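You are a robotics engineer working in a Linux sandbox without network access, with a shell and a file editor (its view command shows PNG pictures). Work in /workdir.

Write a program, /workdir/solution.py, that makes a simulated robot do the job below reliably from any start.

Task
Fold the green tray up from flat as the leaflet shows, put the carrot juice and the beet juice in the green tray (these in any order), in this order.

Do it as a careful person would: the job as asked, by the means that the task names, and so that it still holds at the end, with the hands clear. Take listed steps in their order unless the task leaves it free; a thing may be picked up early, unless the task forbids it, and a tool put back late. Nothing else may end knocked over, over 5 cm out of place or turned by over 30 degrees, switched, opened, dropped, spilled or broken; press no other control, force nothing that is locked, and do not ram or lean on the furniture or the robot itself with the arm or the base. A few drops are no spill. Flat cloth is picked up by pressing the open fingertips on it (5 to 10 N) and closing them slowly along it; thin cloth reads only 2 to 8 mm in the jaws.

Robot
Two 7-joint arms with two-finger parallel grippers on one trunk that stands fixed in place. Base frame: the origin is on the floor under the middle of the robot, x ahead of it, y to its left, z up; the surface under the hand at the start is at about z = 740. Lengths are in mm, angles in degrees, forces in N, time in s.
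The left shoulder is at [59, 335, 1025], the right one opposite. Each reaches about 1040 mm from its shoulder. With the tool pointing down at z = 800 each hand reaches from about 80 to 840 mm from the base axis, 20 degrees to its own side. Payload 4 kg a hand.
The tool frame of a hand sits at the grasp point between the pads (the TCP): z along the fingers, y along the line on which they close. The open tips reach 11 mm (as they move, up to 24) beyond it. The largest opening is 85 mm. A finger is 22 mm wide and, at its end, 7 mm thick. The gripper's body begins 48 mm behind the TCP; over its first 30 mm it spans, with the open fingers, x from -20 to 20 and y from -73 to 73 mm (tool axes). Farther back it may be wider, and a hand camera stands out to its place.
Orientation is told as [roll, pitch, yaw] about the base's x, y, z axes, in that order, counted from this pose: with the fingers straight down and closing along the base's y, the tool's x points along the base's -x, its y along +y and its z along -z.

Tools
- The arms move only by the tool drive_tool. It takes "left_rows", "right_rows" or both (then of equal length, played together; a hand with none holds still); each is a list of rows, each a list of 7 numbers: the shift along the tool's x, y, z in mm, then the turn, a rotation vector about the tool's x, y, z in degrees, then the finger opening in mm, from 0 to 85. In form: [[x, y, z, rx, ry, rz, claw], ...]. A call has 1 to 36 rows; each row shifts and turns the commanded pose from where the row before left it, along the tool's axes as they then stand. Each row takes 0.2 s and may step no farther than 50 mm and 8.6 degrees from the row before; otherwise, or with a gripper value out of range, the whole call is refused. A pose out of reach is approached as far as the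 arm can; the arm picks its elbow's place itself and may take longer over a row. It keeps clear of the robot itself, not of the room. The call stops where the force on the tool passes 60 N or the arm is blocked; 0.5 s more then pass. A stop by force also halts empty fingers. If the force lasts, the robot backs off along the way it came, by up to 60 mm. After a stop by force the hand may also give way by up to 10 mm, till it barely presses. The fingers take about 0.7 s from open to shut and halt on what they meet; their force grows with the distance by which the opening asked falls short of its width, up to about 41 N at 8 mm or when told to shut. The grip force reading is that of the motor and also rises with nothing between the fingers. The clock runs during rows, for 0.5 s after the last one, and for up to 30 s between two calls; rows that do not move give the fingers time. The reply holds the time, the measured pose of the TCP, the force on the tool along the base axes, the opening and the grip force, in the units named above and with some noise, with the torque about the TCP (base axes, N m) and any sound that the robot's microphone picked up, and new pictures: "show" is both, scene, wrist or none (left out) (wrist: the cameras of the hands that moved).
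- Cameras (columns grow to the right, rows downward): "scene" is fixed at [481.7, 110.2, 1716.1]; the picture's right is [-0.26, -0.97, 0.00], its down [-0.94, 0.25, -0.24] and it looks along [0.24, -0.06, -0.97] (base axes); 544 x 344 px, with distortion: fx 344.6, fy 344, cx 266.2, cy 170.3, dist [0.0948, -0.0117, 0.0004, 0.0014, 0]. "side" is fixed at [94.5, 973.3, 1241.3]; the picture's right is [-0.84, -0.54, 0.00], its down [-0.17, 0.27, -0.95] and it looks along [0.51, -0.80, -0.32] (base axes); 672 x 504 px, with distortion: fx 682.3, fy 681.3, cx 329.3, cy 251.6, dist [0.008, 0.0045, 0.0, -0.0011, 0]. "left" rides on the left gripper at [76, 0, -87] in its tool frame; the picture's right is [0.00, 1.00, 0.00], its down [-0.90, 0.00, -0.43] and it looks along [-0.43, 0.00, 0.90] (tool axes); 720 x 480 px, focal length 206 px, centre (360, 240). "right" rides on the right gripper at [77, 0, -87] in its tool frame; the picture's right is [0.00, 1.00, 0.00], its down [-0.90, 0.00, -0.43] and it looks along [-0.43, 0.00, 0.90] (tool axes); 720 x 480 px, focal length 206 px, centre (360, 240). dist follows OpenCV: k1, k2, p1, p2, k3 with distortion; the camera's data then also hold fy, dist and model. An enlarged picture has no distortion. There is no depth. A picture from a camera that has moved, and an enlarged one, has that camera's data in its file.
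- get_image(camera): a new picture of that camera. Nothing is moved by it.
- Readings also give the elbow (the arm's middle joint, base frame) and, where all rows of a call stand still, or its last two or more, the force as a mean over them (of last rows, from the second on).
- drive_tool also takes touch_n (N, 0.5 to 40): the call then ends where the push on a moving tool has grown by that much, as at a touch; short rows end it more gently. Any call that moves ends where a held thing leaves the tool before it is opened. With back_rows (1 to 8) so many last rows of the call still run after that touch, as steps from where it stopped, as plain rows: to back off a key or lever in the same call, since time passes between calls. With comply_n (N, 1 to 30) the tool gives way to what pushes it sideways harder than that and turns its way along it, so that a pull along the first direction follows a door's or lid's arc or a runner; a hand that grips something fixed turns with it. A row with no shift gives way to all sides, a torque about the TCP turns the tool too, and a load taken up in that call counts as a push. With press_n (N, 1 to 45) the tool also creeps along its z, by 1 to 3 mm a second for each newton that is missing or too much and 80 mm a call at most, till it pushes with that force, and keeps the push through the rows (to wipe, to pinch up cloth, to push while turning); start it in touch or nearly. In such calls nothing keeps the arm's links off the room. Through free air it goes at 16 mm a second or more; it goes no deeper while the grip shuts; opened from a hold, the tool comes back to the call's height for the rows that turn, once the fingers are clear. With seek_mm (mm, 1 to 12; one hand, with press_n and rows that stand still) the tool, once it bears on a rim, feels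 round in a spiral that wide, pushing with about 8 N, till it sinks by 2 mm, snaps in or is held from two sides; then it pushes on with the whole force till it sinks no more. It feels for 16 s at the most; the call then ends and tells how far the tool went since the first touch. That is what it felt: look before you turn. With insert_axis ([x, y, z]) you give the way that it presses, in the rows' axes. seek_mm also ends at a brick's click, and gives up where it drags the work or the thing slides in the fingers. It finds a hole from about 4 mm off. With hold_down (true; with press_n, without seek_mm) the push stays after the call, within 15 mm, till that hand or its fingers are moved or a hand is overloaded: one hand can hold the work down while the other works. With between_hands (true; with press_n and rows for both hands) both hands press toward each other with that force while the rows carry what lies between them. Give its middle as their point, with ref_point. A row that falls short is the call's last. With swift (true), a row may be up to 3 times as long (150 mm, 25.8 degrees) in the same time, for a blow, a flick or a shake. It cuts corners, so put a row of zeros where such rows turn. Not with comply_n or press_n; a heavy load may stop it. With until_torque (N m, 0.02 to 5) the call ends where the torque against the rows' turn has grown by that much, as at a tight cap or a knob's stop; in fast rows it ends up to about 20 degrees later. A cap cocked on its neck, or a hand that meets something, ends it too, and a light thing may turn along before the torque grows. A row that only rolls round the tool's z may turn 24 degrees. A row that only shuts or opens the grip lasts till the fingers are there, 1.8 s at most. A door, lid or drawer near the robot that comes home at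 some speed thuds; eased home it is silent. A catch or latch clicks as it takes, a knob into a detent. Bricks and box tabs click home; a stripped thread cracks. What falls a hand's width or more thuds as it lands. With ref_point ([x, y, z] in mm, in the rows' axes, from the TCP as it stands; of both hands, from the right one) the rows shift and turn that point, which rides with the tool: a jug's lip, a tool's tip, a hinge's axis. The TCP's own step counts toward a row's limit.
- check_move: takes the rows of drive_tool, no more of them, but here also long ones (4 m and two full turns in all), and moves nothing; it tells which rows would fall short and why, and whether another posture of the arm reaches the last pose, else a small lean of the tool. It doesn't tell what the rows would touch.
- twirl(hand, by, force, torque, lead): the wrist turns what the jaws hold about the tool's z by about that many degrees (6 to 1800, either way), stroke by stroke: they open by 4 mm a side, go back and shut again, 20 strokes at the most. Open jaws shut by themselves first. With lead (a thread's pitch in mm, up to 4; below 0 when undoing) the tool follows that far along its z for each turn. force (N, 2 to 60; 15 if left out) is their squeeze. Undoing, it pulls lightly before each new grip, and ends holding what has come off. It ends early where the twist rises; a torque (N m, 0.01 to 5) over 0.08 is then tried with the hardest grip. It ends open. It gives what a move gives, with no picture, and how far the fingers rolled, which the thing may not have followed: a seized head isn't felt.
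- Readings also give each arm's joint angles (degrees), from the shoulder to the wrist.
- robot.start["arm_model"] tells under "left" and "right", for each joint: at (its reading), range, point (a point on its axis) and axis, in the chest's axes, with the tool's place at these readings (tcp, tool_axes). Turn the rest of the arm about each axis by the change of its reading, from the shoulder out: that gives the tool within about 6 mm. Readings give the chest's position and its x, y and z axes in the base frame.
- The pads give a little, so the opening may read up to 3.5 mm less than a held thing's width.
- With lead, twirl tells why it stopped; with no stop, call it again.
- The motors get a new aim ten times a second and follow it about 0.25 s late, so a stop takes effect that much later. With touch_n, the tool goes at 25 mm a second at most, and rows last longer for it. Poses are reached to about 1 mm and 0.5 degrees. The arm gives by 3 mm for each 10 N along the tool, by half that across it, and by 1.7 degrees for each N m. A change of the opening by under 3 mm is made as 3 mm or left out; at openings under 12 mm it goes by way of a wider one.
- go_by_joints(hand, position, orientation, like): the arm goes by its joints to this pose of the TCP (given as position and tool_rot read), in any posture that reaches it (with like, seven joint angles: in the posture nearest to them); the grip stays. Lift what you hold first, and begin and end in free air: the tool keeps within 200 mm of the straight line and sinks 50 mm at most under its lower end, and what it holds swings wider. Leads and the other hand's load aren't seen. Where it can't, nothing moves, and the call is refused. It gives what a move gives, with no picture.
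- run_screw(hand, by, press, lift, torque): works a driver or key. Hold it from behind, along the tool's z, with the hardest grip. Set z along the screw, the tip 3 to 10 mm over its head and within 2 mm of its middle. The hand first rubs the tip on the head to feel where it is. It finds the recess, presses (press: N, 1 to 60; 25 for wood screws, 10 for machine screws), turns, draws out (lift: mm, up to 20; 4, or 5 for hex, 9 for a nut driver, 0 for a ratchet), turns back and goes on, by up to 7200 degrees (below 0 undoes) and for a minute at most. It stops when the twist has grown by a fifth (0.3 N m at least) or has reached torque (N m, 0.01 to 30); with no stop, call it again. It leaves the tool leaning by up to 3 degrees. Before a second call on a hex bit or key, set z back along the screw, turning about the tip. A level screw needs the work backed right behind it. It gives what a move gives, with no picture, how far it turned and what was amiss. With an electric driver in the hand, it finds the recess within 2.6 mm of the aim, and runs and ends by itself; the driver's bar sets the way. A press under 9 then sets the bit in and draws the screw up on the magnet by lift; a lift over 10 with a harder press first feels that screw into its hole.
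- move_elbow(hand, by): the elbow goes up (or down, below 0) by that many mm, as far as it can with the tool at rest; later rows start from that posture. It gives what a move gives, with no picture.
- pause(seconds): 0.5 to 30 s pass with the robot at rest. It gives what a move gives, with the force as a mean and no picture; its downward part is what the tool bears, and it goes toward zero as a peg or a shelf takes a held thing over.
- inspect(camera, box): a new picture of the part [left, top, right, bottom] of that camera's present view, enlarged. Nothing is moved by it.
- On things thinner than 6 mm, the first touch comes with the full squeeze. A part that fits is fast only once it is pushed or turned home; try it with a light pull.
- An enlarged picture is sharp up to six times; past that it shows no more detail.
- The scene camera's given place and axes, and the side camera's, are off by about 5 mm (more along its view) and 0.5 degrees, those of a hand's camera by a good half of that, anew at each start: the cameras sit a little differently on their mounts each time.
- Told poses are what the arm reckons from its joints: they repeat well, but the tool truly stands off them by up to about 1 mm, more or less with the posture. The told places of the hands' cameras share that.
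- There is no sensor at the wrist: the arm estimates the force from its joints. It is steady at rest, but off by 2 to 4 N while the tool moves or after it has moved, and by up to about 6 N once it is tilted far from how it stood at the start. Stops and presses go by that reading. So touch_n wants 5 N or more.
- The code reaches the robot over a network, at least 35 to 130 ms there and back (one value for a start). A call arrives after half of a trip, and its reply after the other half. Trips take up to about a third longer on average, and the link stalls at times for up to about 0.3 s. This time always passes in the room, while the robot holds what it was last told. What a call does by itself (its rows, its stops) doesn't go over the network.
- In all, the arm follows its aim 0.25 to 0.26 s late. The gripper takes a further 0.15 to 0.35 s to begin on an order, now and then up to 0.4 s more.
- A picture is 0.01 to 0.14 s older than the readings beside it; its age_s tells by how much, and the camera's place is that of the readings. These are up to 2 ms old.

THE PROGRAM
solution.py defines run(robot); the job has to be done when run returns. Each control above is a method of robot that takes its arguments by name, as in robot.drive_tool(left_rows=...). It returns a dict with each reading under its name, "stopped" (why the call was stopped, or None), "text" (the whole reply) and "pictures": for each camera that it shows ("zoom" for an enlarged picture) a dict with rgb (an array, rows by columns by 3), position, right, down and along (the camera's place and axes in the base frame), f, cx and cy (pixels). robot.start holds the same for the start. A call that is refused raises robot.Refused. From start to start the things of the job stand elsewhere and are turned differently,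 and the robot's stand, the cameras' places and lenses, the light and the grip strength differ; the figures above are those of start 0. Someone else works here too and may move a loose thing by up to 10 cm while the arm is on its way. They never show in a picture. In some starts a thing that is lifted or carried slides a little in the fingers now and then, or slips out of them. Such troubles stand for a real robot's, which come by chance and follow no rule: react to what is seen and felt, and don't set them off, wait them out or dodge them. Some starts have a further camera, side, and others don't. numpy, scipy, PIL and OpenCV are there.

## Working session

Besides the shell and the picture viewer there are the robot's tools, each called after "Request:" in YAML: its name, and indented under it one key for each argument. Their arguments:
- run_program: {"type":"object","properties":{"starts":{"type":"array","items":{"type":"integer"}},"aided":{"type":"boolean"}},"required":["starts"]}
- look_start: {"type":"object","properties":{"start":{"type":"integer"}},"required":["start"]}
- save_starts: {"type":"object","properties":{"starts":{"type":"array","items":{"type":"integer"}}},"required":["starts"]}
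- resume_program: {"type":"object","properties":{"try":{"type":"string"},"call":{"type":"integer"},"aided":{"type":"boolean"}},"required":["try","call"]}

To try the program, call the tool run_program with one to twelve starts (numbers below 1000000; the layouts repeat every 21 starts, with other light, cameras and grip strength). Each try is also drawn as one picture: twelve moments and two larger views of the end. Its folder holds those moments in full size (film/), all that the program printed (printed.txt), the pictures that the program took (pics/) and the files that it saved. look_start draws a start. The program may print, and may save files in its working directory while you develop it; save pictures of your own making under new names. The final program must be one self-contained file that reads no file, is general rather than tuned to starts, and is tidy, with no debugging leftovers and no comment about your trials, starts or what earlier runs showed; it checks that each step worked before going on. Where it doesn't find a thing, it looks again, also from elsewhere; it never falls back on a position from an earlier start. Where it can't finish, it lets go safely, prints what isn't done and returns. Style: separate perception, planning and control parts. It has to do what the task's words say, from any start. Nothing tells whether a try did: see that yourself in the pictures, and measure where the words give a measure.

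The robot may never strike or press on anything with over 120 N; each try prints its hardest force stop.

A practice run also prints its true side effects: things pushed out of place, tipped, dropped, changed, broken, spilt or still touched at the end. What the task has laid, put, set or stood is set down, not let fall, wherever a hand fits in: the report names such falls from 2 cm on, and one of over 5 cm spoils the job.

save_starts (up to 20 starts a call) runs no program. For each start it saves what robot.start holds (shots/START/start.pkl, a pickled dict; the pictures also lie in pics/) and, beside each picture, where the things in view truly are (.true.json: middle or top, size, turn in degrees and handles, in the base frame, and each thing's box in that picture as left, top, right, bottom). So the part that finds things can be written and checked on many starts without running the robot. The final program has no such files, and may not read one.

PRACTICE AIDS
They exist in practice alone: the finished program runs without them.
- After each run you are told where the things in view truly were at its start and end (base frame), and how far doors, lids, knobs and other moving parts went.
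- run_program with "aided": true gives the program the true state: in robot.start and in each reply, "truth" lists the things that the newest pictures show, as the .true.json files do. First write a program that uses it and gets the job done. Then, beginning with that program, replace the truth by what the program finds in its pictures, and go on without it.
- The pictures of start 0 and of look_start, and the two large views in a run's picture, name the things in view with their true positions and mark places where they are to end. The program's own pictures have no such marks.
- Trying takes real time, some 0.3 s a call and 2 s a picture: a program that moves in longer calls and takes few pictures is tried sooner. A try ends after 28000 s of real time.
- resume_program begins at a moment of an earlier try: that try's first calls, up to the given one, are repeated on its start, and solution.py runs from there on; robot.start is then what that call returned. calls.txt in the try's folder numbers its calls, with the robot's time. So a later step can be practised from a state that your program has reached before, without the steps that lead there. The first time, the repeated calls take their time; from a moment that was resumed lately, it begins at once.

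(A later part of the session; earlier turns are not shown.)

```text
truly, at the end (base frame, mm): green tray middle [491.0, -103.0, 741.0], turned -64.0 degrees; carrot juice middle [469.0, -61.0, 808.0], turned -134.0 degrees; green tray inside top [494.0, -101.0, 742.0], turned -64.0 degrees; beet juice middle [514.0, -143.0, 808.0], turned -54.0 degrees; green tray right wall top middle [529.0, -183.0, 793.0], turned to 88.9 degrees (shut 90.0, open 0.0); green tray right front ear middle [500.0, -196.0, 766.0], turned to 89.5 degrees (shut 90.0, open 0.0); green tray right outer wall middle [530.0, -185.0, 767.0], turned to 89.5 degrees (shut 90.0, open 0.0); green tray right inner wall middle [528.0, -180.0, 767.0], turned to 90.3 degrees (shut 90.0, open 0.0); green tray front wall middle [440.0, -127.0, 767.0], turned to 89.4 degrees (shut 90.0, open 0.0); green tray right back ear middle [558.0, -169.0, 766.0], turned to 89.5 degrees (shut 90.0, open 0.0); green tray back wall middle [541.0, -78.0, 767.0], turned to 89.4 degrees (shut 90.0, open 0.0); green tray left wall top middle [452.0, -23.0, 793.0], turned to 88.3 degrees (shut 90.0, open 0.0); green tray left front ear middle [424.0, -36.0, 766.0], turned to 89.5 degrees (shut 90.0, open 0.0); green tray left inner wall middle [453.0, -25.0, 768.0], turned to 90.9 degrees (shut 90.0, open 0.0); green tray left outer wall middle [451.0, -21.0, 767.0], turned to 89.5 degrees (shut 90.0, open 0.0); juicing bowl middle [721.0, -311.0, 776.0], turned 45.0 degrees
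truly, parts that move: green tray front wall turns from 90 (shut) to 0 (open) degrees: -0 at the start, -0 to 165.4 on the way, 89.4 at the end; green tray right front ear turns from 90 (shut) to 0 (open) degrees: -0 at the start, -77.5 to 172 on the way, 89.5 at the end; green tray left front ear turns from 90 (shut) to 0 (open) degrees: -0 at the start, -77.5 to 162.8 on the way, 89.5 at the end; green tray right outer wall turns from 90 (shut) to 0 (open) degrees: 0 at the start, 0 to 90.5 on the way, 89.5 at the end; green tray right wall top turns from 90 (shut) to 0 (open) degrees: -0 at the start, -0 to 104.1 on the way, 88.9 at the end; green tray left back ear turns from 90 (shut) to 0 (open) degrees: 0 at the start, -75.5 to 160.8 on the way, 89.5 at the end; green tray left outer wall turns from 90 (shut) to 0 (open) degrees: 0 at the start, 0 to 90.5 on the way, 89.5 at the end; green tray right inner wall turns from 90 (shut) to 0 (open) degrees: -0 at the start, -0 to 107.1 on the way, 90.3 at the end
The tray is folded and holds both juices.

start 118: the program ran to its end; ended at 694 s after 380 calls; force stops 0; side effects: none; picture: runs/063_start118/film.png
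truly, at the start (base frame, mm): green tray middle [629.0, -70.0, 741.0], turned -64.0 degrees; carrot juice middle [791.0, -39.0, 806.0], turned -174.0 degrees; green tray inside top [632.0, -69.0, 742.0], turned -64.0 degrees; beet juice middle [869.0, -277.0, 806.0], turned 91.0 degrees; green tray left inner wall middle [552.0, 85.0, 741.0], turned to -0.0 degrees (shut 90.0, open 0.0); green tray left wall top middle [564.0, 60.0, 741.0], turned to -0.0 degrees (shut 90.0, open 0.0); green tray left outer wall middle [577.0, 35.0, 741.0], turned to 0.0 degrees (shut 90.0, open 0.0); green tray left front ear middle [507.0, -5.0, 741.0], turned to -0.0 degrees (shut 90.0, open 0.0); green tray left back ear middle [651.0, 67.0, 741.0], turned to 0.0 degrees (shut 90.0, open 0.0); green tray front wall middle [555.0, -107.0, 741.0], turned to -0.0 degrees (shut 90.0, open 0.0); green tray back wall middle [702.0, -34.0, 741.0], turned to -0.0 degrees (shut 90.0, open 0.0); green tray right front ear middle [607.0, -207.0, 741.0], turned to -0.0 degrees (shut 90.0, open 0.0); juicing bowl middle [640.0, -379.0, 776.0], turned 0.0 degrees; wiper cage middle [575.0, -513.0, 765.0], turned -90.0 degrees; green tray right outer wall middle [681.0, -175.0, 741.0], turned to 0.0 degrees (shut 90.0, open 0.0); green tray right back ear middle [751.0, -136.0, 741.0], turned to -0.0 degrees (shut 90.0, open 0.0)
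truly, at the end (base frame, mm): green tray middle [544.0, 22.0, 741.0], turned -83.0 degrees; carrot juice middle [550.0, -27.0, 808.0], turned -174.0 degrees; green tray inside top [548.0, 23.0, 742.0], turned -83.0 degrees; beet juice middle [537.0, 69.0, 808.0], turned 91.0 degrees; green tray left wall top middle [533.0, 110.0, 793.0], turned to 88.8 degrees (shut 90.0, open 0.0); green tray left front ear middle [501.0, 106.0, 766.0], turned to 89.5 degrees (shut 90.0, open 0.0); wiper cage middle [575.0, -513.0, 765.0], turned -90.0 degrees; green tray left outer wall middle [532.0, 113.0, 767.0], turned to 89.5 degrees (shut 90.0, open 0.0); juicing bowl middle [640.0, -379.0, 776.0], turned 0.0 degrees; green tray left inner wall middle [533.0, 108.0, 767.0], turned to 90.4 degrees (shut 90.0, open 0.0); green tray left back ear middle [564.0, 114.0, 766.0], turned to 89.5 degrees (shut 90.0, open 0.0); green tray right wall top middle [555.0, -66.0, 793.0], turned to 88.9 degrees (shut 90.0, open 0.0); green tray right front ear middle [523.0, -70.0, 766.0], turned to 89.5 degrees (shut 90.0, open 0.0); green tray right outer wall middle [555.0, -68.0, 767.0], turned to 89.5 degrees (shut 90.0, open 0.0); green tray right inner wall middle [554.0, -63.0, 767.0], turned to 90.3 degrees (shut 90.0, open 0.0); green tray right back ear middle [586.0, -62.0, 766.0], turned to 89.5 degrees (shut 90.0, open 0.0)
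truly, parts that move: green tray left inner wall turns from 90 (shut) to 0 (open) degrees: -0 at the start, -1 to 105.6 on the way, 90.4 at the end; green tray left wall top turns from 90 (shut) to 0 (open) degrees: -0 at the start, -0.9 to 104.1 on the way, 88.8 at the end; green tray left outer wall turns from 90 (shut) to 0 (open) degrees: 0 at the start, 0 to 90.5 on the way, 89.5 at the end; green tray left front ear turns from 90 (shut) to 0 (open) degrees: -0 at the start, -76.5 to 159.6 on the way, 89.5 at the end; green tray left back ear turns from 90 (shut) to 0 (open) degrees: 0 at the start, -74.3 to 160.6 on the way, 89.5 at the end; green tray front wall turns from 90 (shut) to 0 (open) degrees: -0 at the start, -0.1 to 165 on the way, 89.4 at the end; green tray back wall turns from 90 (shut) to 0 (open) degrees: -0 at the start, -0 to 164 on the way, 89.4 at the end; green tray right front ear turns from 90 (shut) to 0 (open) degrees: -0 at the start, -76.5 to 166.9 on the way, 89.5 at the end
The tray is folded and holds both juices.

start 119: the program ran to its end; ended at 707 s after 369 calls; force stops 0; side effects: none; picture: runs/063_start119/film.png
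truly, at the start (base frame, mm): green tray middle [647.0, -115.0, 741.0], turned -56.0 degrees; carrot juice middle [771.0, 84.0, 806.0], turned 145.0 degrees; green tray inside top [651.0, -113.0, 742.0], turned -56.0 degrees; beet juice middle [827.0, -75.0, 806.0], turned -71.0 degrees; green tray left front ear middle [517.0, -67.0, 741.0], turned to -0.0 degrees (shut 90.0, open 0.0); green tray front wall middle [579.0, -161.0, 741.0], turned to -0.0 degrees (shut 90.0, open 0.0); green tray left inner wall middle [550.0, 28.0, 741.0], turned to -0.0 degrees (shut 90.0, open 0.0); green tray left wall top middle [566.0, 5.0, 741.0], turned to -0.0 degrees (shut 90.0, open 0.0); green tray left outer wall middle [582.0, -18.0, 741.0], turned to 0.0 degrees (shut 90.0, open 0.0); green tray right front ear middle [644.0, -253.0, 741.0], turned to -0.0 degrees (shut 90.0, open 0.0); green tray left back ear middle [651.0, 24.0, 741.0], turned to 0.0 degrees (shut 90.0, open 0.0); juicing bowl middle [640.0, -379.0, 776.0], turned 0.0 degrees; green tray right outer wall middle [713.0, -212.0, 741.0], turned to 0.0 degrees (shut 90.0, open 0.0)
truly, at the end (base frame, mm): green tray middle [557.0, -25.0, 741.0], turned -75.0 degrees; carrot juice middle [544.0, 18.0, 808.0], turned 145.0 degrees; green tray inside top [561.0, -23.0, 742.0], turned -75.0 degrees; beet juice middle [569.0, -68.0, 808.0], turned -72.0 degrees; wiper cage middle [575.0, -513.0, 765.0], turned -90.0 degrees; juicing bowl middle [640.0, -379.0, 776.0], turned 0.0 degrees; green tray right wall top middle [580.0, -110.0, 793.0], turned to 88.4 degrees (shut 90.0, open 0.0); green tray right front ear middle [550.0, -118.0, 766.0], turned to 89.5 degrees (shut 90.0, open 0.0); green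 tray left wall top middle [534.0, 61.0, 793.0], turned to 88.9 degrees (shut 90.0, open 0.0); green tray right outer wall middle [581.0, -112.0, 767.0], turned to 89.5 degrees (shut 90.0, open 0.0); green tray right inner wall middle [580.0, -108.0, 768.0], turned to 90.8 degrees (shut 90.0, open 0.0); green tray left front ear middle [504.0, 53.0, 766.0], turned to 89.5 degrees (shut 90.0, open 0.0); green tray left outer wall middle [534.0, 63.0, 767.0], turned to 89.5 degrees (shut 90.0, open 0.0); green tray left inner wall middle [535.0, 58.0, 767.0], turned to 90.3 degrees (shut 90.0, open 0.0); green tray left back ear middle [565.0, 69.0, 766.0], turned to 89.5 degrees (shut 90.0, open 0.0); green tray right back ear middle [611.0, -102.0, 766.0], turned to 89.5 degrees (shut 90.0, open 0.0)
truly, parts that move: green tray left front ear turns from 90 (shut) to 0 (open) degrees: -0 at the start, -76.6 to 160.9 on the way, 89.5 at the end; green tray front wall turns from 90 (shut) to 0 (open) degrees: -0 at the start, -0 to 165.1 on the way, 89.4 at the end; green tray left inner wall turns from 90 (shut) to 0 (open) degrees: -0 at the start, -0.1 to 104.5 on the way, 90.3 at the end; green tray left wall top turns from 90 (shut) to 0 (open) degrees: -0 at the start, -0 to 103.2 on the way, 88.9 at the end; green tray left outer wall turns from 90 (shut) to 0 (open) degrees: 0 at the start, 0 to 90.5 on the way, 89.5 at the end; green tray right front ear turns from 90 (shut) to 0 (open) degrees: -0 at the start, -76.6 to 164.7 on the way, 89.5 at the end; green tray left back ear turns from 90 (shut) to 0 (open) degrees: 0 at the start, -74.2 to 162.3 on the way, 89.5 at the end; green tray right outer wall turns from 90 (shut) to 0 (open) degrees: 0 at the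 start, 0 to 90.2 on the way, 89.5 at the end
The tray is folded and holds both juices.

start 120: the program ran to its end; ended at 787 s after 440 calls; force stops 0; side effects: none; picture: runs/063_start120/film.png
truly, at the start (base frame, mm): green tray middle [667.0, -54.0, 741.0], turned -99.0 degrees; carrot juice middle [908.0, 96.0, 806.0], turned -71.0 degrees; green tray inside top [671.0, -54.0, 742.0], turned -99.0 degrees; beet juice middle [894.0, -10.0, 806.0], turned 97.0 degrees; green tray right front ear middle [569.0, -152.0, 741.0], turned to -0.0 degrees (shut 90.0, open 0.0); green tray right inner wall middle [639.0, -225.0, 741.0], turned to -0.0 degrees (shut 90.0, open 0.0); green tray left front ear middle [606.0, 71.0, 741.0], turned to -0.0 degrees (shut 90.0, open 0.0); green tray right wall top middle [643.0, -197.0, 741.0], turned to -0.0 degrees (shut 90.0, open 0.0); green tray right outer wall middle [648.0, -169.0, 741.0], turned to 0.0 degrees (shut 90.0, open 0.0); green tray left inner wall middle [695.0, 117.0, 741.0], turned to -0.0 degrees (shut 90.0, open 0.0); juicing bowl middle [690.0, -379.0, 776.0], turned 0.0 degrees; green tray left wall top middle [691.0, 90.0, 741.0], turned to -0.0 degrees (shut 90.0, open 0.0); green tray left outer wall middle [686.0, 62.0, 741.0], turned to 0.0 degrees (shut 90.0, open 0.0); green tray front wall middle [586.0, -40.0, 741.0], turned to -0.0 degrees (shut 90.0, open 0.0); wiper cage middle [625.0, -513.0, 765.0], turned -90.0 degrees; green tray right back ear middle [728.0, -178.0, 741.0], turned to 0.0 degrees (shut 90.0, open 0.0)
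truly, at the end (base frame, mm): green tray middle [616.0, -30.0, 741.0], turned -85.0 degrees; carrot juice middle [613.0, 15.0, 808.0], turned -83.0 degrees; green tray inside top [620.0, -30.0, 742.0], turned -85.0 degrees; beet juice middle [620.0, -74.0, 808.0], turned 97.0 degrees; green tray right front ear middle [592.0, -121.0, 766.0], turned to 89.5 degrees (shut 90.0, open 0.0); green tray right wall top middle [624.0, -119.0, 793.0], turned to 88.7 degrees (shut 90.0, open 0.0); wiper cage middle [625.0, -513.0, 765.0], turned -90.0 degrees; green tray right outer wall middle [624.0, -121.0, 767.0], turned to 89.5 degrees (shut 90.0, open 0.0); juicing bowl middle [690.0, -379.0, 776.0], turned 0.0 degrees; green tray right inner wall middle [624.0, -116.0, 768.0], turned to 90.5 degrees (shut 90.0, open 0.0); green tray left wall top middle [609.0, 58.0, 793.0], turned to 88.9 degrees (shut 90.0, open 0.0); green tray left front ear middle [577.0, 56.0, 766.0], turned to 89.5 degrees (shut 90.0, open 0.0); green tray right back ear middle [655.0, -116.0, 765.0], turned to 89.5 degrees (shut 90.0, open 0.0); green tray front wall middle [560.0, -35.0, 767.0], turned to 89.4 degrees (shut 90.0, open 0.0); green tray left outer wall middle [609.0, 61.0, 767.0], turned to 89.5 degrees (shut 90.0, open 0.0); green tray left inner wall middle [609.0, 56.0, 767.0], turned to 90.3 degrees (shut 90.0, open 0.0)
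truly, parts that move: green tray right front ear turns from 90 (shut) to 0 (open) degrees: -0 at the start, -76 to 170.8 on the way, 89.5 at the end; green tray right inner wall turns from 90 (shut) to 0 (open) degrees: -0 at the start, -0 to 107.7 on the way, 90.5 at the end; green tray left front ear turns from 90 (shut) to 0 (open) degrees: -0 at the start, -76 to 159.7 on the way, 89.5 at the end; green tray right wall top turns from 90 (shut) to 0 (open) degrees: -0 at the start, -0 to 104.3 on the way, 88.7 at the end; green tray right outer wall turns from 90 (shut) to 0 (open) degrees: 0 at the start, 0 to 90.5 on the way, 89.5 at the end; green tray left inner wall turns from 90 (shut) to 0 (open) degrees: -0 at the start, -0.4 to 105.3 on the way, 90.3 at the end; green tray left wall top turns from 90 (shut) to 0 (open) degrees: -0 at the start, -0.1 to 103.8 on the way, 88.9 at the end; green tray left outer wall turns from 90 (shut) to 0 (open) degrees: 0 at the start, 0 to 90.5 on the way, 89.5 at the end
Could not put the juice in the tray yet: stopped in row 6 (left hand): the held thing left the tool; the commanded pose is now the measured one.
The tray is folded and holds both juices.

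start 121: the program ran to its end; ended at 614 s after 349 calls; force stops 0; side effects: none; picture: runs/063_start121/film.png
truly, at the start (base frame, mm): green tray middle [547.0, -14.0, 741.0], turned 106.0 degrees; carrot juice middle [699.0, 90.0, 806.0], turned -64.0 degrees; green tray inside top [543.0, -15.0, 742.0], turned 106.0 degrees; beet juice middle [761.0, -5.0, 806.0], turned 104.0 degrees; green tray left back ear middle [500.0, -144.0, 741.0], turned to 0.0 degrees (shut 90.0, open 0.0); green tray left inner wall middle [594.0, -180.0, 741.0], turned to -0.0 degrees (shut 90.0, open 0.0); green tray left wall top middle [587.0, -154.0, 741.0], turned to -0.0 degrees (shut 90.0, open 0.0); green tray left outer wall middle [579.0, -126.0, 741.0], turned to 0.0 degrees (shut 90.0, open 0.0); green tray right inner wall middle [500.0, 153.0, 741.0], turned to -0.0 degrees (shut 90.0, open 0.0); green tray right wall top middle [508.0, 126.0, 741.0], turned to -0.0 degrees (shut 90.0, open 0.0); green tray back wall middle [468.0, -36.0, 741.0], turned to -0.0 degrees (shut 90.0, open 0.0); green tray right outer wall middle [516.0, 99.0, 741.0], turned to 0.0 degrees (shut 90.0, open 0.0); juicing bowl middle [721.0, -240.0, 776.0], turned 45.0 degrees; green tray left front ear middle [655.0, -101.0, 741.0], turned to -0.0 degrees (shut 90.0, open 0.0); green tray right front ear middle [594.0, 117.0, 741.0], turned to -0.0 degrees (shut 90.0, open 0.0); green tray right back ear middle [439.0, 73.0, 741.0], turned to -0.0 degrees (shut 90.0, open 0.0)
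truly, at the end (base frame, mm): green tray middle [531.0, -25.0, 741.0], turned 102.0 degrees; carrot juice middle [519.0, 21.0, 808.0], turned -64.0 degrees; green tray inside top [527.0, -26.0, 742.0], turned 102.0 degrees; beet juice middle [539.0, -71.0, 808.0], turned 109.0 degrees; green tray left wall top middle [549.0, -112.0, 793.0], turned to 88.8 degrees (shut 90.0, open 0.0); green tray left back ear middle [518.0, -119.0, 766.0], turned to 89.5 degrees (shut 90.0, open 0.0); green tray left outer wall middle [550.0, -115.0, 767.0], turned to 89.5 degrees (shut 90.0, open 0.0); green tray left inner wall middle [549.0, -110.0, 767.0], turned to 90.4 degrees (shut 90.0, open 0.0); green tray right wall top middle [514.0, 62.0, 793.0], turned to 88.5 degrees (shut 90.0, open 0.0); green tray left front ear middle [580.0, -106.0, 766.0], turned to 89.5 degrees (shut 90.0, open 0.0); green tray right outer wall middle [513.0, 64.0, 767.0], turned to 89.5 degrees (shut 90.0, open 0.0); green tray right back ear middle [482.0, 55.0, 766.0], turned to 89.5 degrees (shut 90.0, open 0.0); green tray right inner wall middle [514.0, 59.0, 768.0], turned to 90.7 degrees (shut 90.0, open 0.0); green tray right front ear middle [545.0, 68.0, 766.0], turned to 89.5 degrees (shut 90.0, open 0.0); green tray back wall middle [476.0, -37.0, 767.0], turned to 89.4 degrees (shut 90.0, open 0.0); juicing bowl middle [721.0, -240.0, 776.0], turned 45.0 degrees
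truly, parts that move: green tray left back ear turns from 90 (shut) to 0 (open) degrees: 0 at the start, -76.6 to 172 on the way, 89.5 at the end; green tray left inner wall turns from 90 (shut) to 0 (open) degrees: -0 at the start, -0 to 106.2 on the way, 90.4 at the end; green tray left wall top turns from 90 (shut) to 0 (open) degrees: -0 at the start, -0 to 104.2 on the way, 88.8 at the end; green tray left outer wall turns from 90 (shut) to 0 (open) degrees: 0 at the start, 0 to 90.5 on the way, 89.5 at the end; green tray right inner wall turns from 90 (shut) to 0 (open) degrees: -0 at the start, -0 to 106.8 on the way, 90.7 at the end; green tray right wall top turns from 90 (shut) to 0 (open) degrees: -0 at the start, -0 to 103.3 on the way, 88.5 at the end; green tray back wall turns from 90 (shut) to 0 (open) degrees: -0 at the start, -0 to 165.1 on the way, 89.4 at the end; green tray right outer wall turns from 90 (shut) to 0 (open) degrees: 0 at the start, 0 to 90.5 on the way, 89.5 at the end
The tray is folded and holds both juices.

start 122: the program ran to its end; ended at 598 s after 358 calls; force stops 0; side effects: none; picture: runs/063_start122/film.png
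truly, at the start (base frame, mm): green tray middle [592.0, -10.0, 741.0], turned -93.0 degrees; carrot juice middle [741.0, 69.0, 806.0], turned 62.0 degrees; green tray inside top [596.0, -10.0, 742.0], turned -93.0 degrees; beet juice middle [837.0, -1.0, 806.0], turned -142.0 degrees; green tray right front ear middle [505.0, -118.0, 741.0], turned to -0.0 degrees (shut 90.0, open 0.0); green tray right inner wall middle [582.0, -183.0, 741.0], turned to -0.0 degrees (shut 90.0, open 0.0); green tray right wall top middle [584.0, -155.0, 741.0], turned to -0.0 degrees (shut 90.0, open 0.0); green tray right outer wall middle [585.0, -127.0, 741.0], turned to 0.0 degrees (shut 90.0, open 0.0); green tray right back ear middle [666.0, -127.0, 741.0], turned to -0.0 degrees (shut 90.0, open 0.0); green tray front wall middle [510.0, -5.0, 741.0], turned to -0.0 degrees (shut 90.0, open 0.0); green tray back wall middle [674.0, -14.0, 741.0], turned to -0.0 degrees (shut 90.0, open 0.0); green tray left front ear middle [518.0, 107.0, 741.0], turned to -0.0 degrees (shut 90.0, open 0.0); green tray left inner wall middle [601.0, 163.0, 741.0], turned to -0.0 degrees (shut 90.0, open 0.0); green tray left wall top middle [600.0, 135.0, 741.0], turned to -0.0 degrees (shut 90.0, open 0.0); green tray left outer wall middle [598.0, 107.0, 741.0], turned to 0.0 degrees (shut 90.0, open 0.0); juicing bowl middle [791.0, -311.0, 776.0], turned 45.0 degrees
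truly, at the end (base frame, mm): green tray middle [568.0, -54.0, 741.0], turned -85.0 degrees; carrot juice middle [562.0, -8.0, 808.0], turned 61.0 degrees; green tray inside top [572.0, -54.0, 742.0], turned -85.0 degrees; beet juice middle [569.0, -98.0, 808.0], turned -142.0 degrees; green tray right wall top middle [576.0, -142.0, 793.0], turned to 88.5 degrees (shut 90.0, open 0.0); green tray right front ear middle [544.0, -145.0, 766.0], turned to 89.5 degrees (shut 90.0, open 0.0); green tray right outer wall middle [576.0, -145.0, 767.0], turned to 89.5 degrees (shut 90.0, open 0.0); green tray right inner wall middle [576.0, -140.0, 768.0], turned to 90.7 degrees (shut 90.0, open 0.0); green tray right back ear middle [608.0, -139.0, 766.0], turned to 89.5 degrees (shut 90.0, open 0.0); green tray front wall middle [512.0, -59.0, 767.0], turned to 89.4 degrees (shut 90.0, open 0.0); green tray left wall top middle [559.0, 34.0, 793.0], turned to 87.3 degrees (shut 90.0, open 0.0); green tray left front ear middle [527.0, 31.0, 766.0], turned to 89.5 degrees (shut 90.0, open 0.0); green tray left outer wall middle [559.0, 37.0, 767.0], turned to 89.5 degrees (shut 90.0, open 0.0); green tray left inner wall middle [559.0, 31.0, 768.0], turned to 91.9 degrees (shut 90.0, open 0.0); green tray left back ear middle [591.0, 37.0, 766.0], turned to 89.5 degrees (shut 90.0, open 0.0); green tray back wall middle [624.0, -49.0, 767.0], turned to 89.4 degrees (shut 90.0, open 0.0)
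truly, parts that move: green tray right front ear turns from 90 (shut) to 0 (open) degrees: -0 at the start, -76.5 to 172 on the way, 89.5 at the end; green tray right inner wall turns from 90 (shut) to 0 (open) degrees: -0 at the start, -0 to 105.8 on the way, 90.7 at the end; green tray right wall top turns from 90 (shut) to 0 (open) degrees: -0 at the start, -0 to 104 on the way, 88.5 at the end; green tray right outer wall turns from 90 (shut) to 0 (open) degrees: 0 at the start, 0 to 90.5 on the way, 89.5 at the end; green tray right back ear turns from 90 (shut) to 0 (open) degrees: -0 at the start, -74.6 to 172 on the way, 89.5 at the end; green tray front wall turns from 90 (shut) to 0 (open) degrees: -0 at the start, -0 to 165 on the way, 89.4 at the end; green tray back wall turns from 90 (shut) to 0 (open) degrees: -0 at the start, -0 to 164.2 on the way, 89.4 at the end; green tray left front ear turns from 90 (shut) to 0 (open) degrees: -0 at the start, -76.5 to 162.5 on the way, 89.5 at the end
The tray is folded and holds both juices.

start 123: the program ran to its end; ended at 671 s after 383 calls; force stops 0; side effects: none; picture: runs/063_start123/film.png
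truly, at the start (base frame, mm): green tray middle [672.0, 78.0, 741.0], turned -97.0 degrees; carrot juice middle [849.0, 94.0, 806.0], turned -85.0 degrees; green tray inside top [675.0, 77.0, 742.0], turned -97.0 degrees; beet juice middle [840.0, -119.0, 806.0], turned -163.0 degrees; juicing bowl middle [640.0, -279.0, 776.0], turned 0.0 degrees; green tray left front ear middle [605.0, 200.0, 741.0], turned to -0.0 degrees (shut 90.0, open 0.0); wiper cage middle [575.0, -413.0, 765.0], turned -90.0 degrees; green tray left inner wall middle [692.0, 250.0, 741.0], turned to -0.0 degrees (shut 90.0, open 0.0); green tray left wall top middle [689.0, 222.0, 741.0], turned to -0.0 degrees (shut 90.0, open 0.0); green tray right inner wall middle [651.0, -94.0, 741.0], turned to -0.0 degrees (shut 90.0, open 0.0); green tray left outer wall middle [686.0, 194.0, 741.0], turned to 0.0 degrees (shut 90.0, open 0.0); green tray right front ear middle [578.0, -24.0, 741.0], turned to -0.0 degrees (shut 90.0, open 0.0); green tray right wall top middle [654.0, -66.0, 741.0], turned to -0.0 degrees (shut 90.0, open 0.0); green tray right outer wall middle [657.0, -38.0, 741.0], turned to 0.0 degrees (shut 90.0, open 0.0); green tray front wall middle [590.0, 88.0, 741.0], turned to -0.0 degrees (shut 90.0, open 0.0); cone strainer middle [706.0, -412.0, 768.0], turned -90.0 degrees
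truly, at the end (base frame, mm): green tray middle [557.0, 103.0, 741.0], turned -94.0 degrees; carrot juice middle [558.0, 150.0, 808.0], turned -86.0 degrees; green tray inside top [561.0, 102.0, 742.0], turned -94.0 degrees; beet juice middle [554.0, 58.0, 808.0], turned -163.0 degrees; green tray left wall top middle [564.0, 191.0, 793.0], turned to 88.8 degrees (shut 90.0, open 0.0); green tray left front ear middle [532.0, 193.0, 766.0], turned to 89.5 degrees (shut 90.0, open 0.0); wiper cage middle [575.0, -413.0, 765.0], turned -90.0 degrees; green tray left outer wall middle [564.0, 194.0, 767.0], turned to 89.5 degrees (shut 90.0, open 0.0); green tray left inner wall middle [564.0, 188.0, 767.0], turned to 90.4 degrees (shut 90.0, open 0.0); green tray left back ear middle [595.0, 189.0, 765.0], turned to 89.5 degrees (shut 90.0, open 0.0); green tray front wall middle [501.0, 107.0, 767.0], turned to 89.4 degrees (shut 90.0, open 0.0); juicing bowl middle [640.0, -279.0, 776.0], turned 0.0 degrees; green tray back wall middle [613.0, 99.0, 767.0], turned to 90.6 degrees (shut 90.0, open 0.0); cone strainer middle [706.0, -412.0, 768.0], turned -90.0 degrees; green tray right wall top middle [551.0, 14.0, 793.0], turned to 89.1 degrees (shut 90.0, open 0.0); green tray right front ear middle [519.0, 17.0, 766.0], turned to 89.5 degrees (shut 90.0, open 0.0)
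truly, parts that move: green tray left front ear turns from 90 (shut) to 0 (open) degrees: -0 at the start, -76.6 to 163.2 on the way, 89.5 at the end; green tray left inner wall turns from 90 (shut) to 0 (open) degrees: -0 at the start, -0.5 to 105.5 on the way, 90.4 at the end; green tray left wall top turns from 90 (shut) to 0 (open) degrees: -0 at the start, -0.2 to 104.1 on the way, 88.8 at the end; green tray right inner wall turns from 90 (shut) to 0 (open) degrees: -0 at the start, -0 to 107.7 on the way, 90.1 at the end; green tray left outer wall turns from 90 (shut) to 0 (open) degrees: 0 at the start, 0 to 90.5 on the way, 89.5 at the end; green tray right front ear turns from 90 (shut) to 0 (open) degrees: -0 at the start, -76.6 to 166.7 on the way, 89.5 at the end; green tray right wall top turns from 90 (shut) to 0 (open) degrees: -0 at the start, -0 to 104.7 on the way, 89.1 at the end; green tray right outer wall turns from 90 (shut) to 0 (open) degrees: 0 at the start, 0 to 90.5 on the way, 89.5 at the end
The tray is folded and holds both juices.
```

```bash
cd /workdir; ls runs/063_start122 runs/063_start122/film; head -c 1500 runs/063_start122/calls.txt; for d in runs/063_*; do echo $d $(grep -ci click $d/calls.txt) $(ls $d/pics | tail -1); done; cat dev/mont.py
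```

```text
runs/063_start122:
calls.txt
film
film.png
pics
printed.txt
solution.py

runs/063_start122/film:
00_0s.png
01_22s.png
02_58s.png
03_83s.png
04_125s.png
05_157s.png
06_225s.png
07_286s.png
08_398s.png
09_495s.png
10_593s.png
11_598s.png
1 3.1 s go_by_joints
2 4.1 s drive_tool
3 6.2 s drive_tool
4 6.3 s get_image
5 10.1 s go_by_joints
6 11.1 s drive_tool
7 11.2 s get_image
8 16.5 s go_by_joints
9 17.5 s drive_tool
10 17.6 s get_image
11 21.6 s go_by_joints
12 22.6 s drive_tool
13 27.1 s go_by_joints
14 28.1 s drive_tool
15 28.3 s get_image
16 33.6 s go_by_joints
17 34.6 s drive_tool
18 34.7 s get_image
19 36.9 s drive_tool
20 40.8 s drive_tool
21 42.8 s drive_tool
22 46.9 s go_by_joints
23 48.0 s drive_tool
24 48.1 s inspect
25 49.3 s get_image
26 58.2 s go_by_joints
27 59.7 s drive_tool
28 60.7 s drive_tool
29 60.9 s inspect
30 61.0 s get_image
31 62.8 s drive_tool
32 66.0 s drive_tool
33 67.7 s drive_tool
34 70.2 s drive_tool
35 72.4 s drive_tool
36 74.0 s drive_tool
37 74.2 s inspect
38 74.3 s get_image
39 76.4 s drive_tool
40 77.4 s drive_tool
41 77.6 s inspect
42 77.8 s get_image
43 80.0 s drive_tool
44 83.3 s drive_tool
45 85.3 s drive_tool
46 88.3 s drive_tool
47 88.5 s inspect
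48 88.6 s get_image
49 90.5 s drive_tool
50 92.4 s drive_tool
51 94.6 s drive_tool
52 95.9 s drive_tool
53 98.9 s drive_tool
54 100.1 s drive_tool
55 102.2 s drive_tool
56 107.0 s drive_tool
57 108.2 s drive_tool
58 110.1 s drive_tool
59 111.6 s drive_tool
60 112.4 s drive_tool
61 116.0 s drive_tool
62 118.4 s drive_tool
63 120.0 s drive_tool
64 121.6 s drive_tool
65 121.8 s inspect
66 121.9 s get_image
67 124.6 s drive_tool
68 126.8 s drive_tool
69 128.0 s drive_tool
70 129.0 s drive_tool
71 129.1 s inspect
72 129.3 s get_imageruns/063_start112 0 398_scene.png
runs/063_start113 0 413_scene.png
runs/063_start114 0 413_scene.png
runs/063_start115 0 431_scene.png
runs/063_start116 0 400_scene.png
runs/063_start117 0 420_scene.png
runs/063_start118 0 424_scene.png
runs/063_start119 0 409_left.png
runs/063_start120 0 489_scene.png
runs/063_start121 0 393_scene.png
runs/063_start122 0 403_scene.png
runs/063_start123 0 427_scene.png
import sys,glob
from PIL import Image,ImageDraw
# mont.py out cols width files...
out=sys.argv[1]; cols=int(sys.argv[2]); w=int(sys.argv[3]); fs=sys.argv[4:]
ims=[Image.open(f).convert('RGB') for f in fs]
ims=[i.resize((w,int(i.height*w/i.width)),Image.LANCZOS) for i in ims]
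h=max(i.height for i in ims); rows=(len(ims)+cols-1)//cols
M=Image.new('RGB',(w*cols,h*rows))
for k,(i,f) in enumerate(zip(ims,fs)):
    ImageDraw.Draw(i).text((3,3),f.split('/')[-1],fill=(255,255,0)); M.paste(i,((k%cols)*w,(k//cols)*h))
M.save(out)
```

```bash
cd /workdir; cat > dev/ends.py <<'E'
import sys,glob
from PIL import Image,ImageDraw
ds=sorted(glob.glob(f'runs/{sys.argv[1]}_*')); W,H=400,290
M=Image.new('RGB',(W*4,H*((len(ds)+3)//4)))
for k,d in enumerate(ds):
    f=sorted(glob.glob(d+'/pics/*zoom*.png'))[-1] if sys.argv[2:] else sorted(glob.glob(d+'/film/*.png'))[-1]
    i=Image.open(f).convert('RGB'); i.thumbnail((W,H)); ImageDraw.Draw(i).text((3,3),d[5:],fill=(255,255,0)); M.paste(i,((k%4)*W,(k//4)*H))
M.save('m.png')
E
python3 dev/ends.py 063; ls runs/063_start122/pics | tail -8
```

```text
387_right.json
387_right.png
393_zoom.json
393_zoom.png
394_left.json
394_left.png
403_scene.json
403_scene.png
```

View /workdir/m.png

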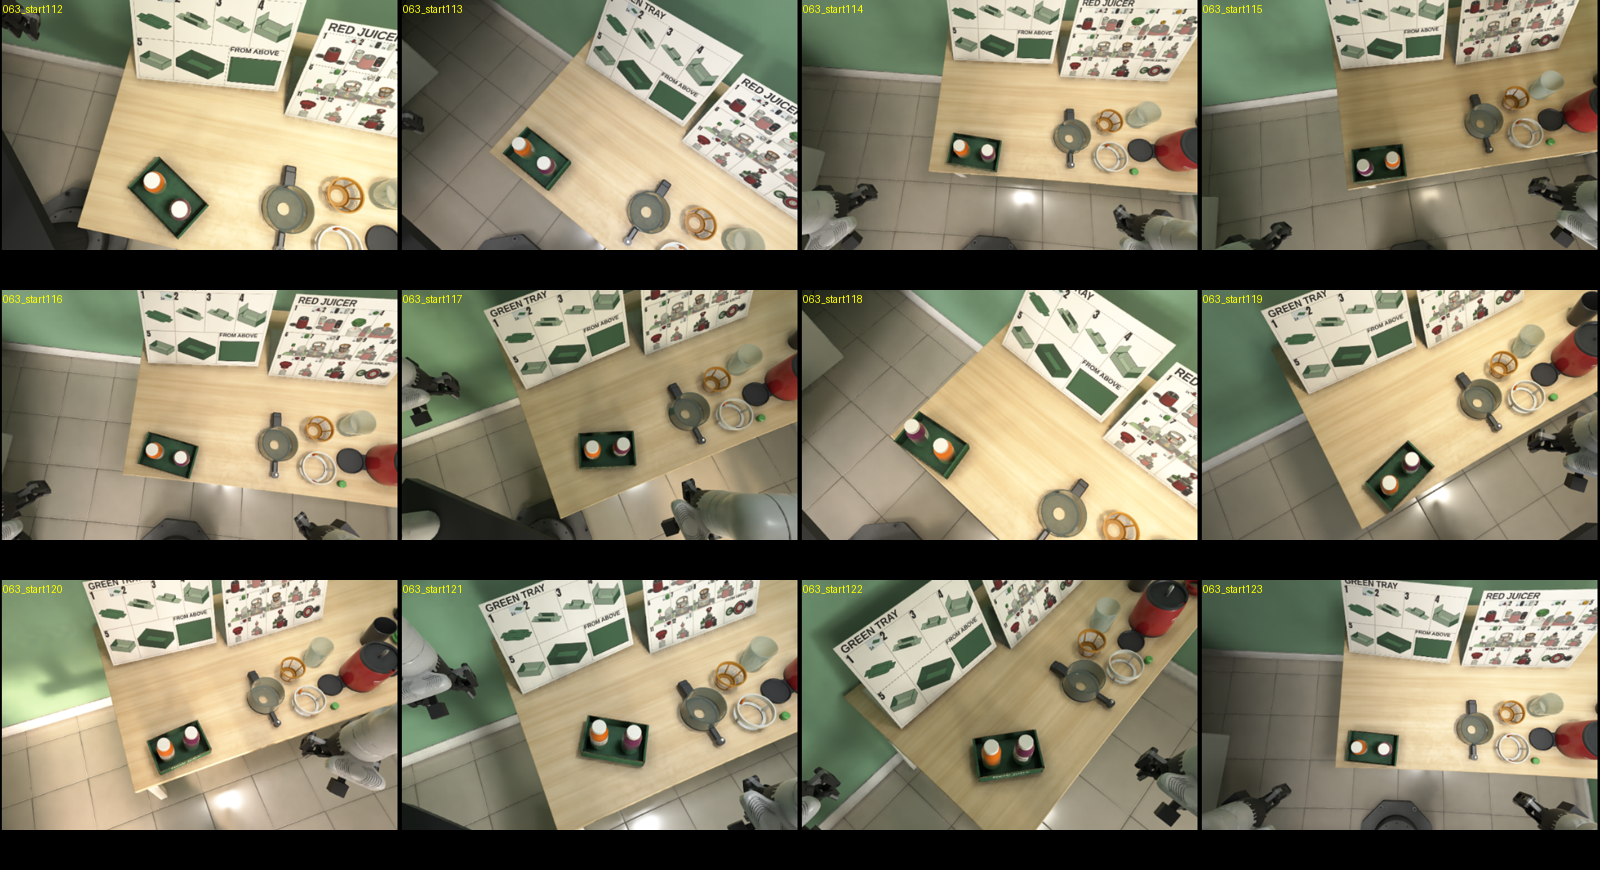

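Request:
run_program:
  starts: [5004,5005,5006,5007,5008,5009,5010,5011,5012,5013,5014,5015]

```text
start 5004: the program ran to its end; ended at 694 s after 377 calls; force stops 0; side effects: none; picture: runs/064_start5004/film.png
truly, at the start (base frame, mm): green tray middle [649.0, 159.0, 741.0], turned -111.0 degrees; carrot juice middle [865.0, 149.0, 806.0], turned -55.0 degrees; green tray inside top [652.0, 157.0, 742.0], turned -111.0 degrees; beet juice middle [875.0, 15.0, 806.0], turned 28.0 degrees; juicing bowl middle [640.0, -229.0, 776.0], turned 0.0 degrees; green tray right inner wall middle [588.0, -3.0, 741.0], turned to -0.0 degrees (shut 90.0, open 0.0); green tray right wall top middle [597.0, 23.0, 741.0], turned to -0.0 degrees (shut 90.0, open 0.0); wiper cage middle [575.0, -363.0, 765.0], turned -90.0 degrees; green tray right outer wall middle [607.0, 49.0, 741.0], turned to 0.0 degrees (shut 90.0, open 0.0); green tray front wall middle [572.0, 188.0, 741.0], turned to -0.0 degrees (shut 90.0, open 0.0); green tray right front ear middle [534.0, 82.0, 741.0], turned to -0.0 degrees (shut 90.0, open 0.0); green tray right back ear middle [684.0, 25.0, 741.0], turned to 0.0 degrees (shut 90.0, open 0.0); green tray left front ear middle [613.0, 293.0, 741.0], turned to -0.0 degrees (shut 90.0, open 0.0); cone strainer middle [706.0, -362.0, 768.0], turned -90.0 degrees; green tray left outer wall middle [690.0, 268.0, 741.0], turned to 0.0 degrees (shut 90.0, open 0.0); green tray left wall top middle [700.0, 295.0, 741.0], turned to -0.0 degrees (shut 90.0, open 0.0)
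truly, at the end (base frame, mm): green tray middle [637.0, 168.0, 741.0], turned -128.0 degrees; carrot juice middle [665.0, 204.0, 808.0], turned -55.0 degrees; green tray inside top [640.0, 166.0, 742.0], turned -128.0 degrees; beet juice middle [608.0, 133.0, 808.0], turned 28.0 degrees; wiper cage middle [575.0, -363.0, 765.0], turned -90.0 degrees; green tray front wall middle [592.0, 203.0, 767.0], turned to 89.4 degrees (shut 90.0, open 0.0); green tray right front ear middle [557.0, 118.0, 766.0], turned to 89.5 degrees (shut 90.0, open 0.0); green tray right wall top middle [582.0, 98.0, 793.0], turned to 88.3 degrees (shut 90.0, open 0.0); green tray left front ear middle [667.0, 257.0, 766.0], turned to 89.5 degrees (shut 90.0, open 0.0); juicing bowl middle [640.0, -229.0, 776.0], turned 0.0 degrees; green tray left wall top middle [692.0, 238.0, 793.0], turned to 89.2 degrees (shut 90.0, open 0.0); green tray right inner wall middle [583.0, 101.0, 768.0], turned to 90.9 degrees (shut 90.0, open 0.0); green tray right outer wall middle [580.0, 97.0, 767.0], turned to 89.5 degrees (shut 90.0, open 0.0); green tray left inner wall middle [690.0, 235.0, 767.0], turned to 90.0 degrees (shut 90.0, open 0.0); green tray left outer wall middle [693.0, 239.0, 767.0], turned to 89.5 degrees (shut 90.0, open 0.0); cone strainer middle [706.0, -362.0, 768.0], turned -90.0 degrees
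truly, parts that move: green tray right inner wall turns from 90 (shut) to 0 (open) degrees: -0 at the start, -0 to 105.7 on the way, 90.9 at the end; green tray right wall top turns from 90 (shut) to 0 (open) degrees: -0 at the start, -0 to 102.5 on the way, 88.3 at the end; green tray right outer wall turns from 90 (shut) to 0 (open) degrees: 0 at the start, 0 to 90.5 on the way, 89.5 at the end; green tray front wall turns from 90 (shut) to 0 (open) degrees: -0 at the start, -0 to 165.2 on the way, 89.4 at the end; green tray right front ear turns from 90 (shut) to 0 (open) degrees: -0 at the start, -76.8 to 171.2 on the way, 89.5 at the end; green tray right back ear turns from 90 (shut) to 0 (open) degrees: 0 at the start, -74.4 to 170.5 on the way, 89.5 at the end; green tray left front ear turns from 90 (shut) to 0 (open) degrees: -0 at the start, -76.8 to 160.2 on the way, 89.5 at the end; green tray left outer wall turns from 90 (shut) to 0 (open) degrees: 0 at the start, 0 to 90.2 on the way, 89.5 at the end
The tray is folded and holds both juices.

start 5005: the program ran to its end; ended at 632 s after 357 calls; force stops 0; side effects: none; picture: runs/064_start5005/film.png
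truly, at the start (base frame, mm): green tray middle [568.0, -113.0, 741.0], turned -81.0 degrees; carrot juice middle [543.0, 108.0, 806.0], turned 129.0 degrees; green tray inside top [572.0, -113.0, 742.0], turned -81.0 degrees; beet juice middle [678.0, 53.0, 806.0], turned -110.0 degrees; green tray left inner wall middle [542.0, 58.0, 741.0], turned to -0.0 degrees (shut 90.0, open 0.0); green tray left wall top middle [546.0, 30.0, 741.0], turned to -0.0 degrees (shut 90.0, open 0.0); green tray left outer wall middle [551.0, 2.0, 741.0], turned to 0.0 degrees (shut 90.0, open 0.0); green tray right front ear middle [505.0, -237.0, 741.0], turned to 0.0 degrees (shut 90.0, open 0.0); green tray left front ear middle [472.0, -14.0, 741.0], turned to -0.0 degrees (shut 90.0, open 0.0); green tray right outer wall middle [585.0, -229.0, 741.0], turned to 0.0 degrees (shut 90.0, open 0.0); green tray front wall middle [487.0, -125.0, 741.0], turned to -0.0 degrees (shut 90.0, open 0.0); green tray left back ear middle [631.0, 10.0, 741.0], turned to 0.0 degrees (shut 90.0, open 0.0); green tray right wall top middle [590.0, -257.0, 741.0], turned to -0.0 degrees (shut 90.0, open 0.0); green tray right inner wall middle [594.0, -285.0, 741.0], turned to -0.0 degrees (shut 90.0, open 0.0); card tray leaflet middle [803.0, 175.0, 873.0], turned -39.0 degrees; green tray right back ear middle [664.0, -213.0, 741.0], turned to -0.0 degrees (shut 90.0, open 0.0)
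truly, at the end (base frame, mm): green tray middle [488.0, -128.0, 741.0], turned -74.0 degrees; carrot juice middle [476.0, -80.0, 808.0], turned 128.0 degrees; green tray inside top [492.0, -127.0, 742.0], turned -74.0 degrees; beet juice middle [503.0, -171.0, 808.0], turned -106.0 degrees; green tray right wall top middle [513.0, -213.0, 793.0], turned to 88.6 degrees (shut 90.0, open 0.0); green tray right front ear middle [482.0, -222.0, 766.0], turned to 89.5 degrees (shut 90.0, open 0.0); green tray right outer wall middle [514.0, -216.0, 767.0], turned to 89.5 degrees (shut 90.0, open 0.0); green tray right inner wall middle [512.0, -211.0, 768.0], turned to 90.6 degrees (shut 90.0, open 0.0); green tray right back ear middle [544.0, -204.0, 766.0], turned to 89.5 degrees (shut 90.0, open 0.0); green tray front wall middle [434.0, -144.0, 767.0], turned to 89.4 degrees (shut 90.0, open 0.0); green tray back wall middle [542.0, -113.0, 767.0], turned to 89.4 degrees (shut 90.0, open 0.0); green tray left wall top middle [464.0, -43.0, 793.0], turned to 88.8 degrees (shut 90.0, open 0.0); green tray left front ear middle [433.0, -52.0, 766.0], turned to 89.5 degrees (shut 90.0, open 0.0); green tray left inner wall middle [464.0, -46.0, 767.0], turned to 90.4 degrees (shut 90.0, open 0.0); green tray left outer wall middle [463.0, -41.0, 767.0], turned to 89.5 degrees (shut 90.0, open 0.0); green tray left back ear middle [494.0, -34.0, 766.0], turned to 89.5 degrees (shut 90.0, open 0.0)
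truly, parts that move: green tray left inner wall turns from 90 (shut) to 0 (open) degrees: -0 at the start, -0 to 106.9 on the way, 90.4 at the end; green tray left wall top turns from 90 (shut) to 0 (open) degrees: -0 at the start, -0 to 103 on the way, 88.8 at the end; green tray left outer wall turns from 90 (shut) to 0 (open) degrees: 0 at the start, 0 to 90.5 on the way, 89.5 at the end; green tray right front ear turns from 90 (shut) to 0 (open) degrees: 0 at the start, -76 to 168.5 on the way, 89.5 at the end; green tray left front ear turns from 90 (shut) to 0 (open) degrees: -0 at the start, -76 to 159.5 on the way, 89.5 at the end; green tray right outer wall turns from 90 (shut) to 0 (open) degrees: 0 at the start, 0 to 90.5 on the way, 89.5 at the end; green tray front wall turns from 90 (shut) to 0 (open) degrees: -0 at the start, -0 to 164.8 on the way, 89.4 at the end; green tray left back ear turns from 90 (shut) to 0 (open) degrees: 0 at the start, -75.7 to 162.9 on the way, 89.5 at the end
The tray is folded and holds both juices.

start 5006: the program ran to its end; ended at 624 s after 349 calls; force stops 0; side effects: none; picture: runs/064_start5006/film.png
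truly, at the start (base frame, mm): green tray middle [658.0, 7.0, 741.0], turned -85.0 degrees; carrot juice middle [866.0, 142.0, 806.0], turned 97.0 degrees; green tray inside top [662.0, 7.0, 742.0], turned -85.0 degrees; beet juice middle [817.0, -51.0, 806.0], turned 156.0 degrees; green tray left front ear middle [568.0, 112.0, 741.0], turned to -0.0 degrees (shut 90.0, open 0.0); green tray left inner wall middle [643.0, 179.0, 741.0], turned to -0.0 degrees (shut 90.0, open 0.0); green tray left wall top middle [646.0, 151.0, 741.0], turned to -0.0 degrees (shut 90.0, open 0.0); green tray left outer wall middle [648.0, 123.0, 741.0], turned to 0.0 degrees (shut 90.0, open 0.0); juicing bowl middle [640.0, -279.0, 776.0], turned 0.0 degrees; green tray right front ear middle [588.0, -113.0, 741.0], turned to -0.0 degrees (shut 90.0, open 0.0); wiper cage middle [575.0, -413.0, 765.0], turned -90.0 degrees; green tray right inner wall middle [673.0, -166.0, 741.0], turned to -0.0 degrees (shut 90.0, open 0.0); green tray front wall middle [576.0, 0.0, 741.0], turned to -0.0 degrees (shut 90.0, open 0.0); green tray right wall top middle [671.0, -138.0, 741.0], turned to -0.0 degrees (shut 90.0, open 0.0); green tray left back ear middle [729.0, 126.0, 741.0], turned to 0.0 degrees (shut 90.0, open 0.0); green tray right outer wall middle [668.0, -110.0, 741.0], turned to 0.0 degrees (shut 90.0, open 0.0)
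truly, at the end (base frame, mm): green tray middle [550.0, 69.0, 741.0], turned -90.0 degrees; carrot juice middle [550.0, 114.0, 808.0], turned 76.0 degrees; green tray inside top [554.0, 69.0, 742.0], turned -90.0 degrees; beet juice middle [550.0, 19.0, 808.0], turned 155.0 degrees; wiper cage middle [575.0, -413.0, 765.0], turned -90.0 degrees; green tray left wall top middle [550.0, 158.0, 793.0], turned to 88.4 degrees (shut 90.0, open 0.0); green tray left front ear middle [519.0, 158.0, 766.0], turned to 89.5 degrees (shut 90.0, open 0.0); green tray left outer wall middle [550.0, 160.0, 767.0], turned to 89.5 degrees (shut 90.0, open 0.0); green tray left inner wall middle [550.0, 155.0, 768.0], turned to 90.8 degrees (shut 90.0, open 0.0); green tray left back ear middle [582.0, 157.0, 766.0], turned to 89.5 degrees (shut 90.0, open 0.0); juicing bowl middle [640.0, -279.0, 776.0], turned 0.0 degrees; green tray front wall middle [494.0, 69.0, 767.0], turned to 89.4 degrees (shut 90.0, open 0.0); cone strainer middle [706.0, -412.0, 768.0], turned -90.0 degrees; green tray right wall top middle [550.0, -20.0, 793.0], turned to 88.5 degrees (shut 90.0, open 0.0); green tray back wall middle [606.0, 69.0, 767.0], turned to 89.3 degrees (shut 90.0, open 0.0); green tray right front ear middle [518.0, -20.0, 766.0], turned to 89.5 degrees (shut 90.0, open 0.0)
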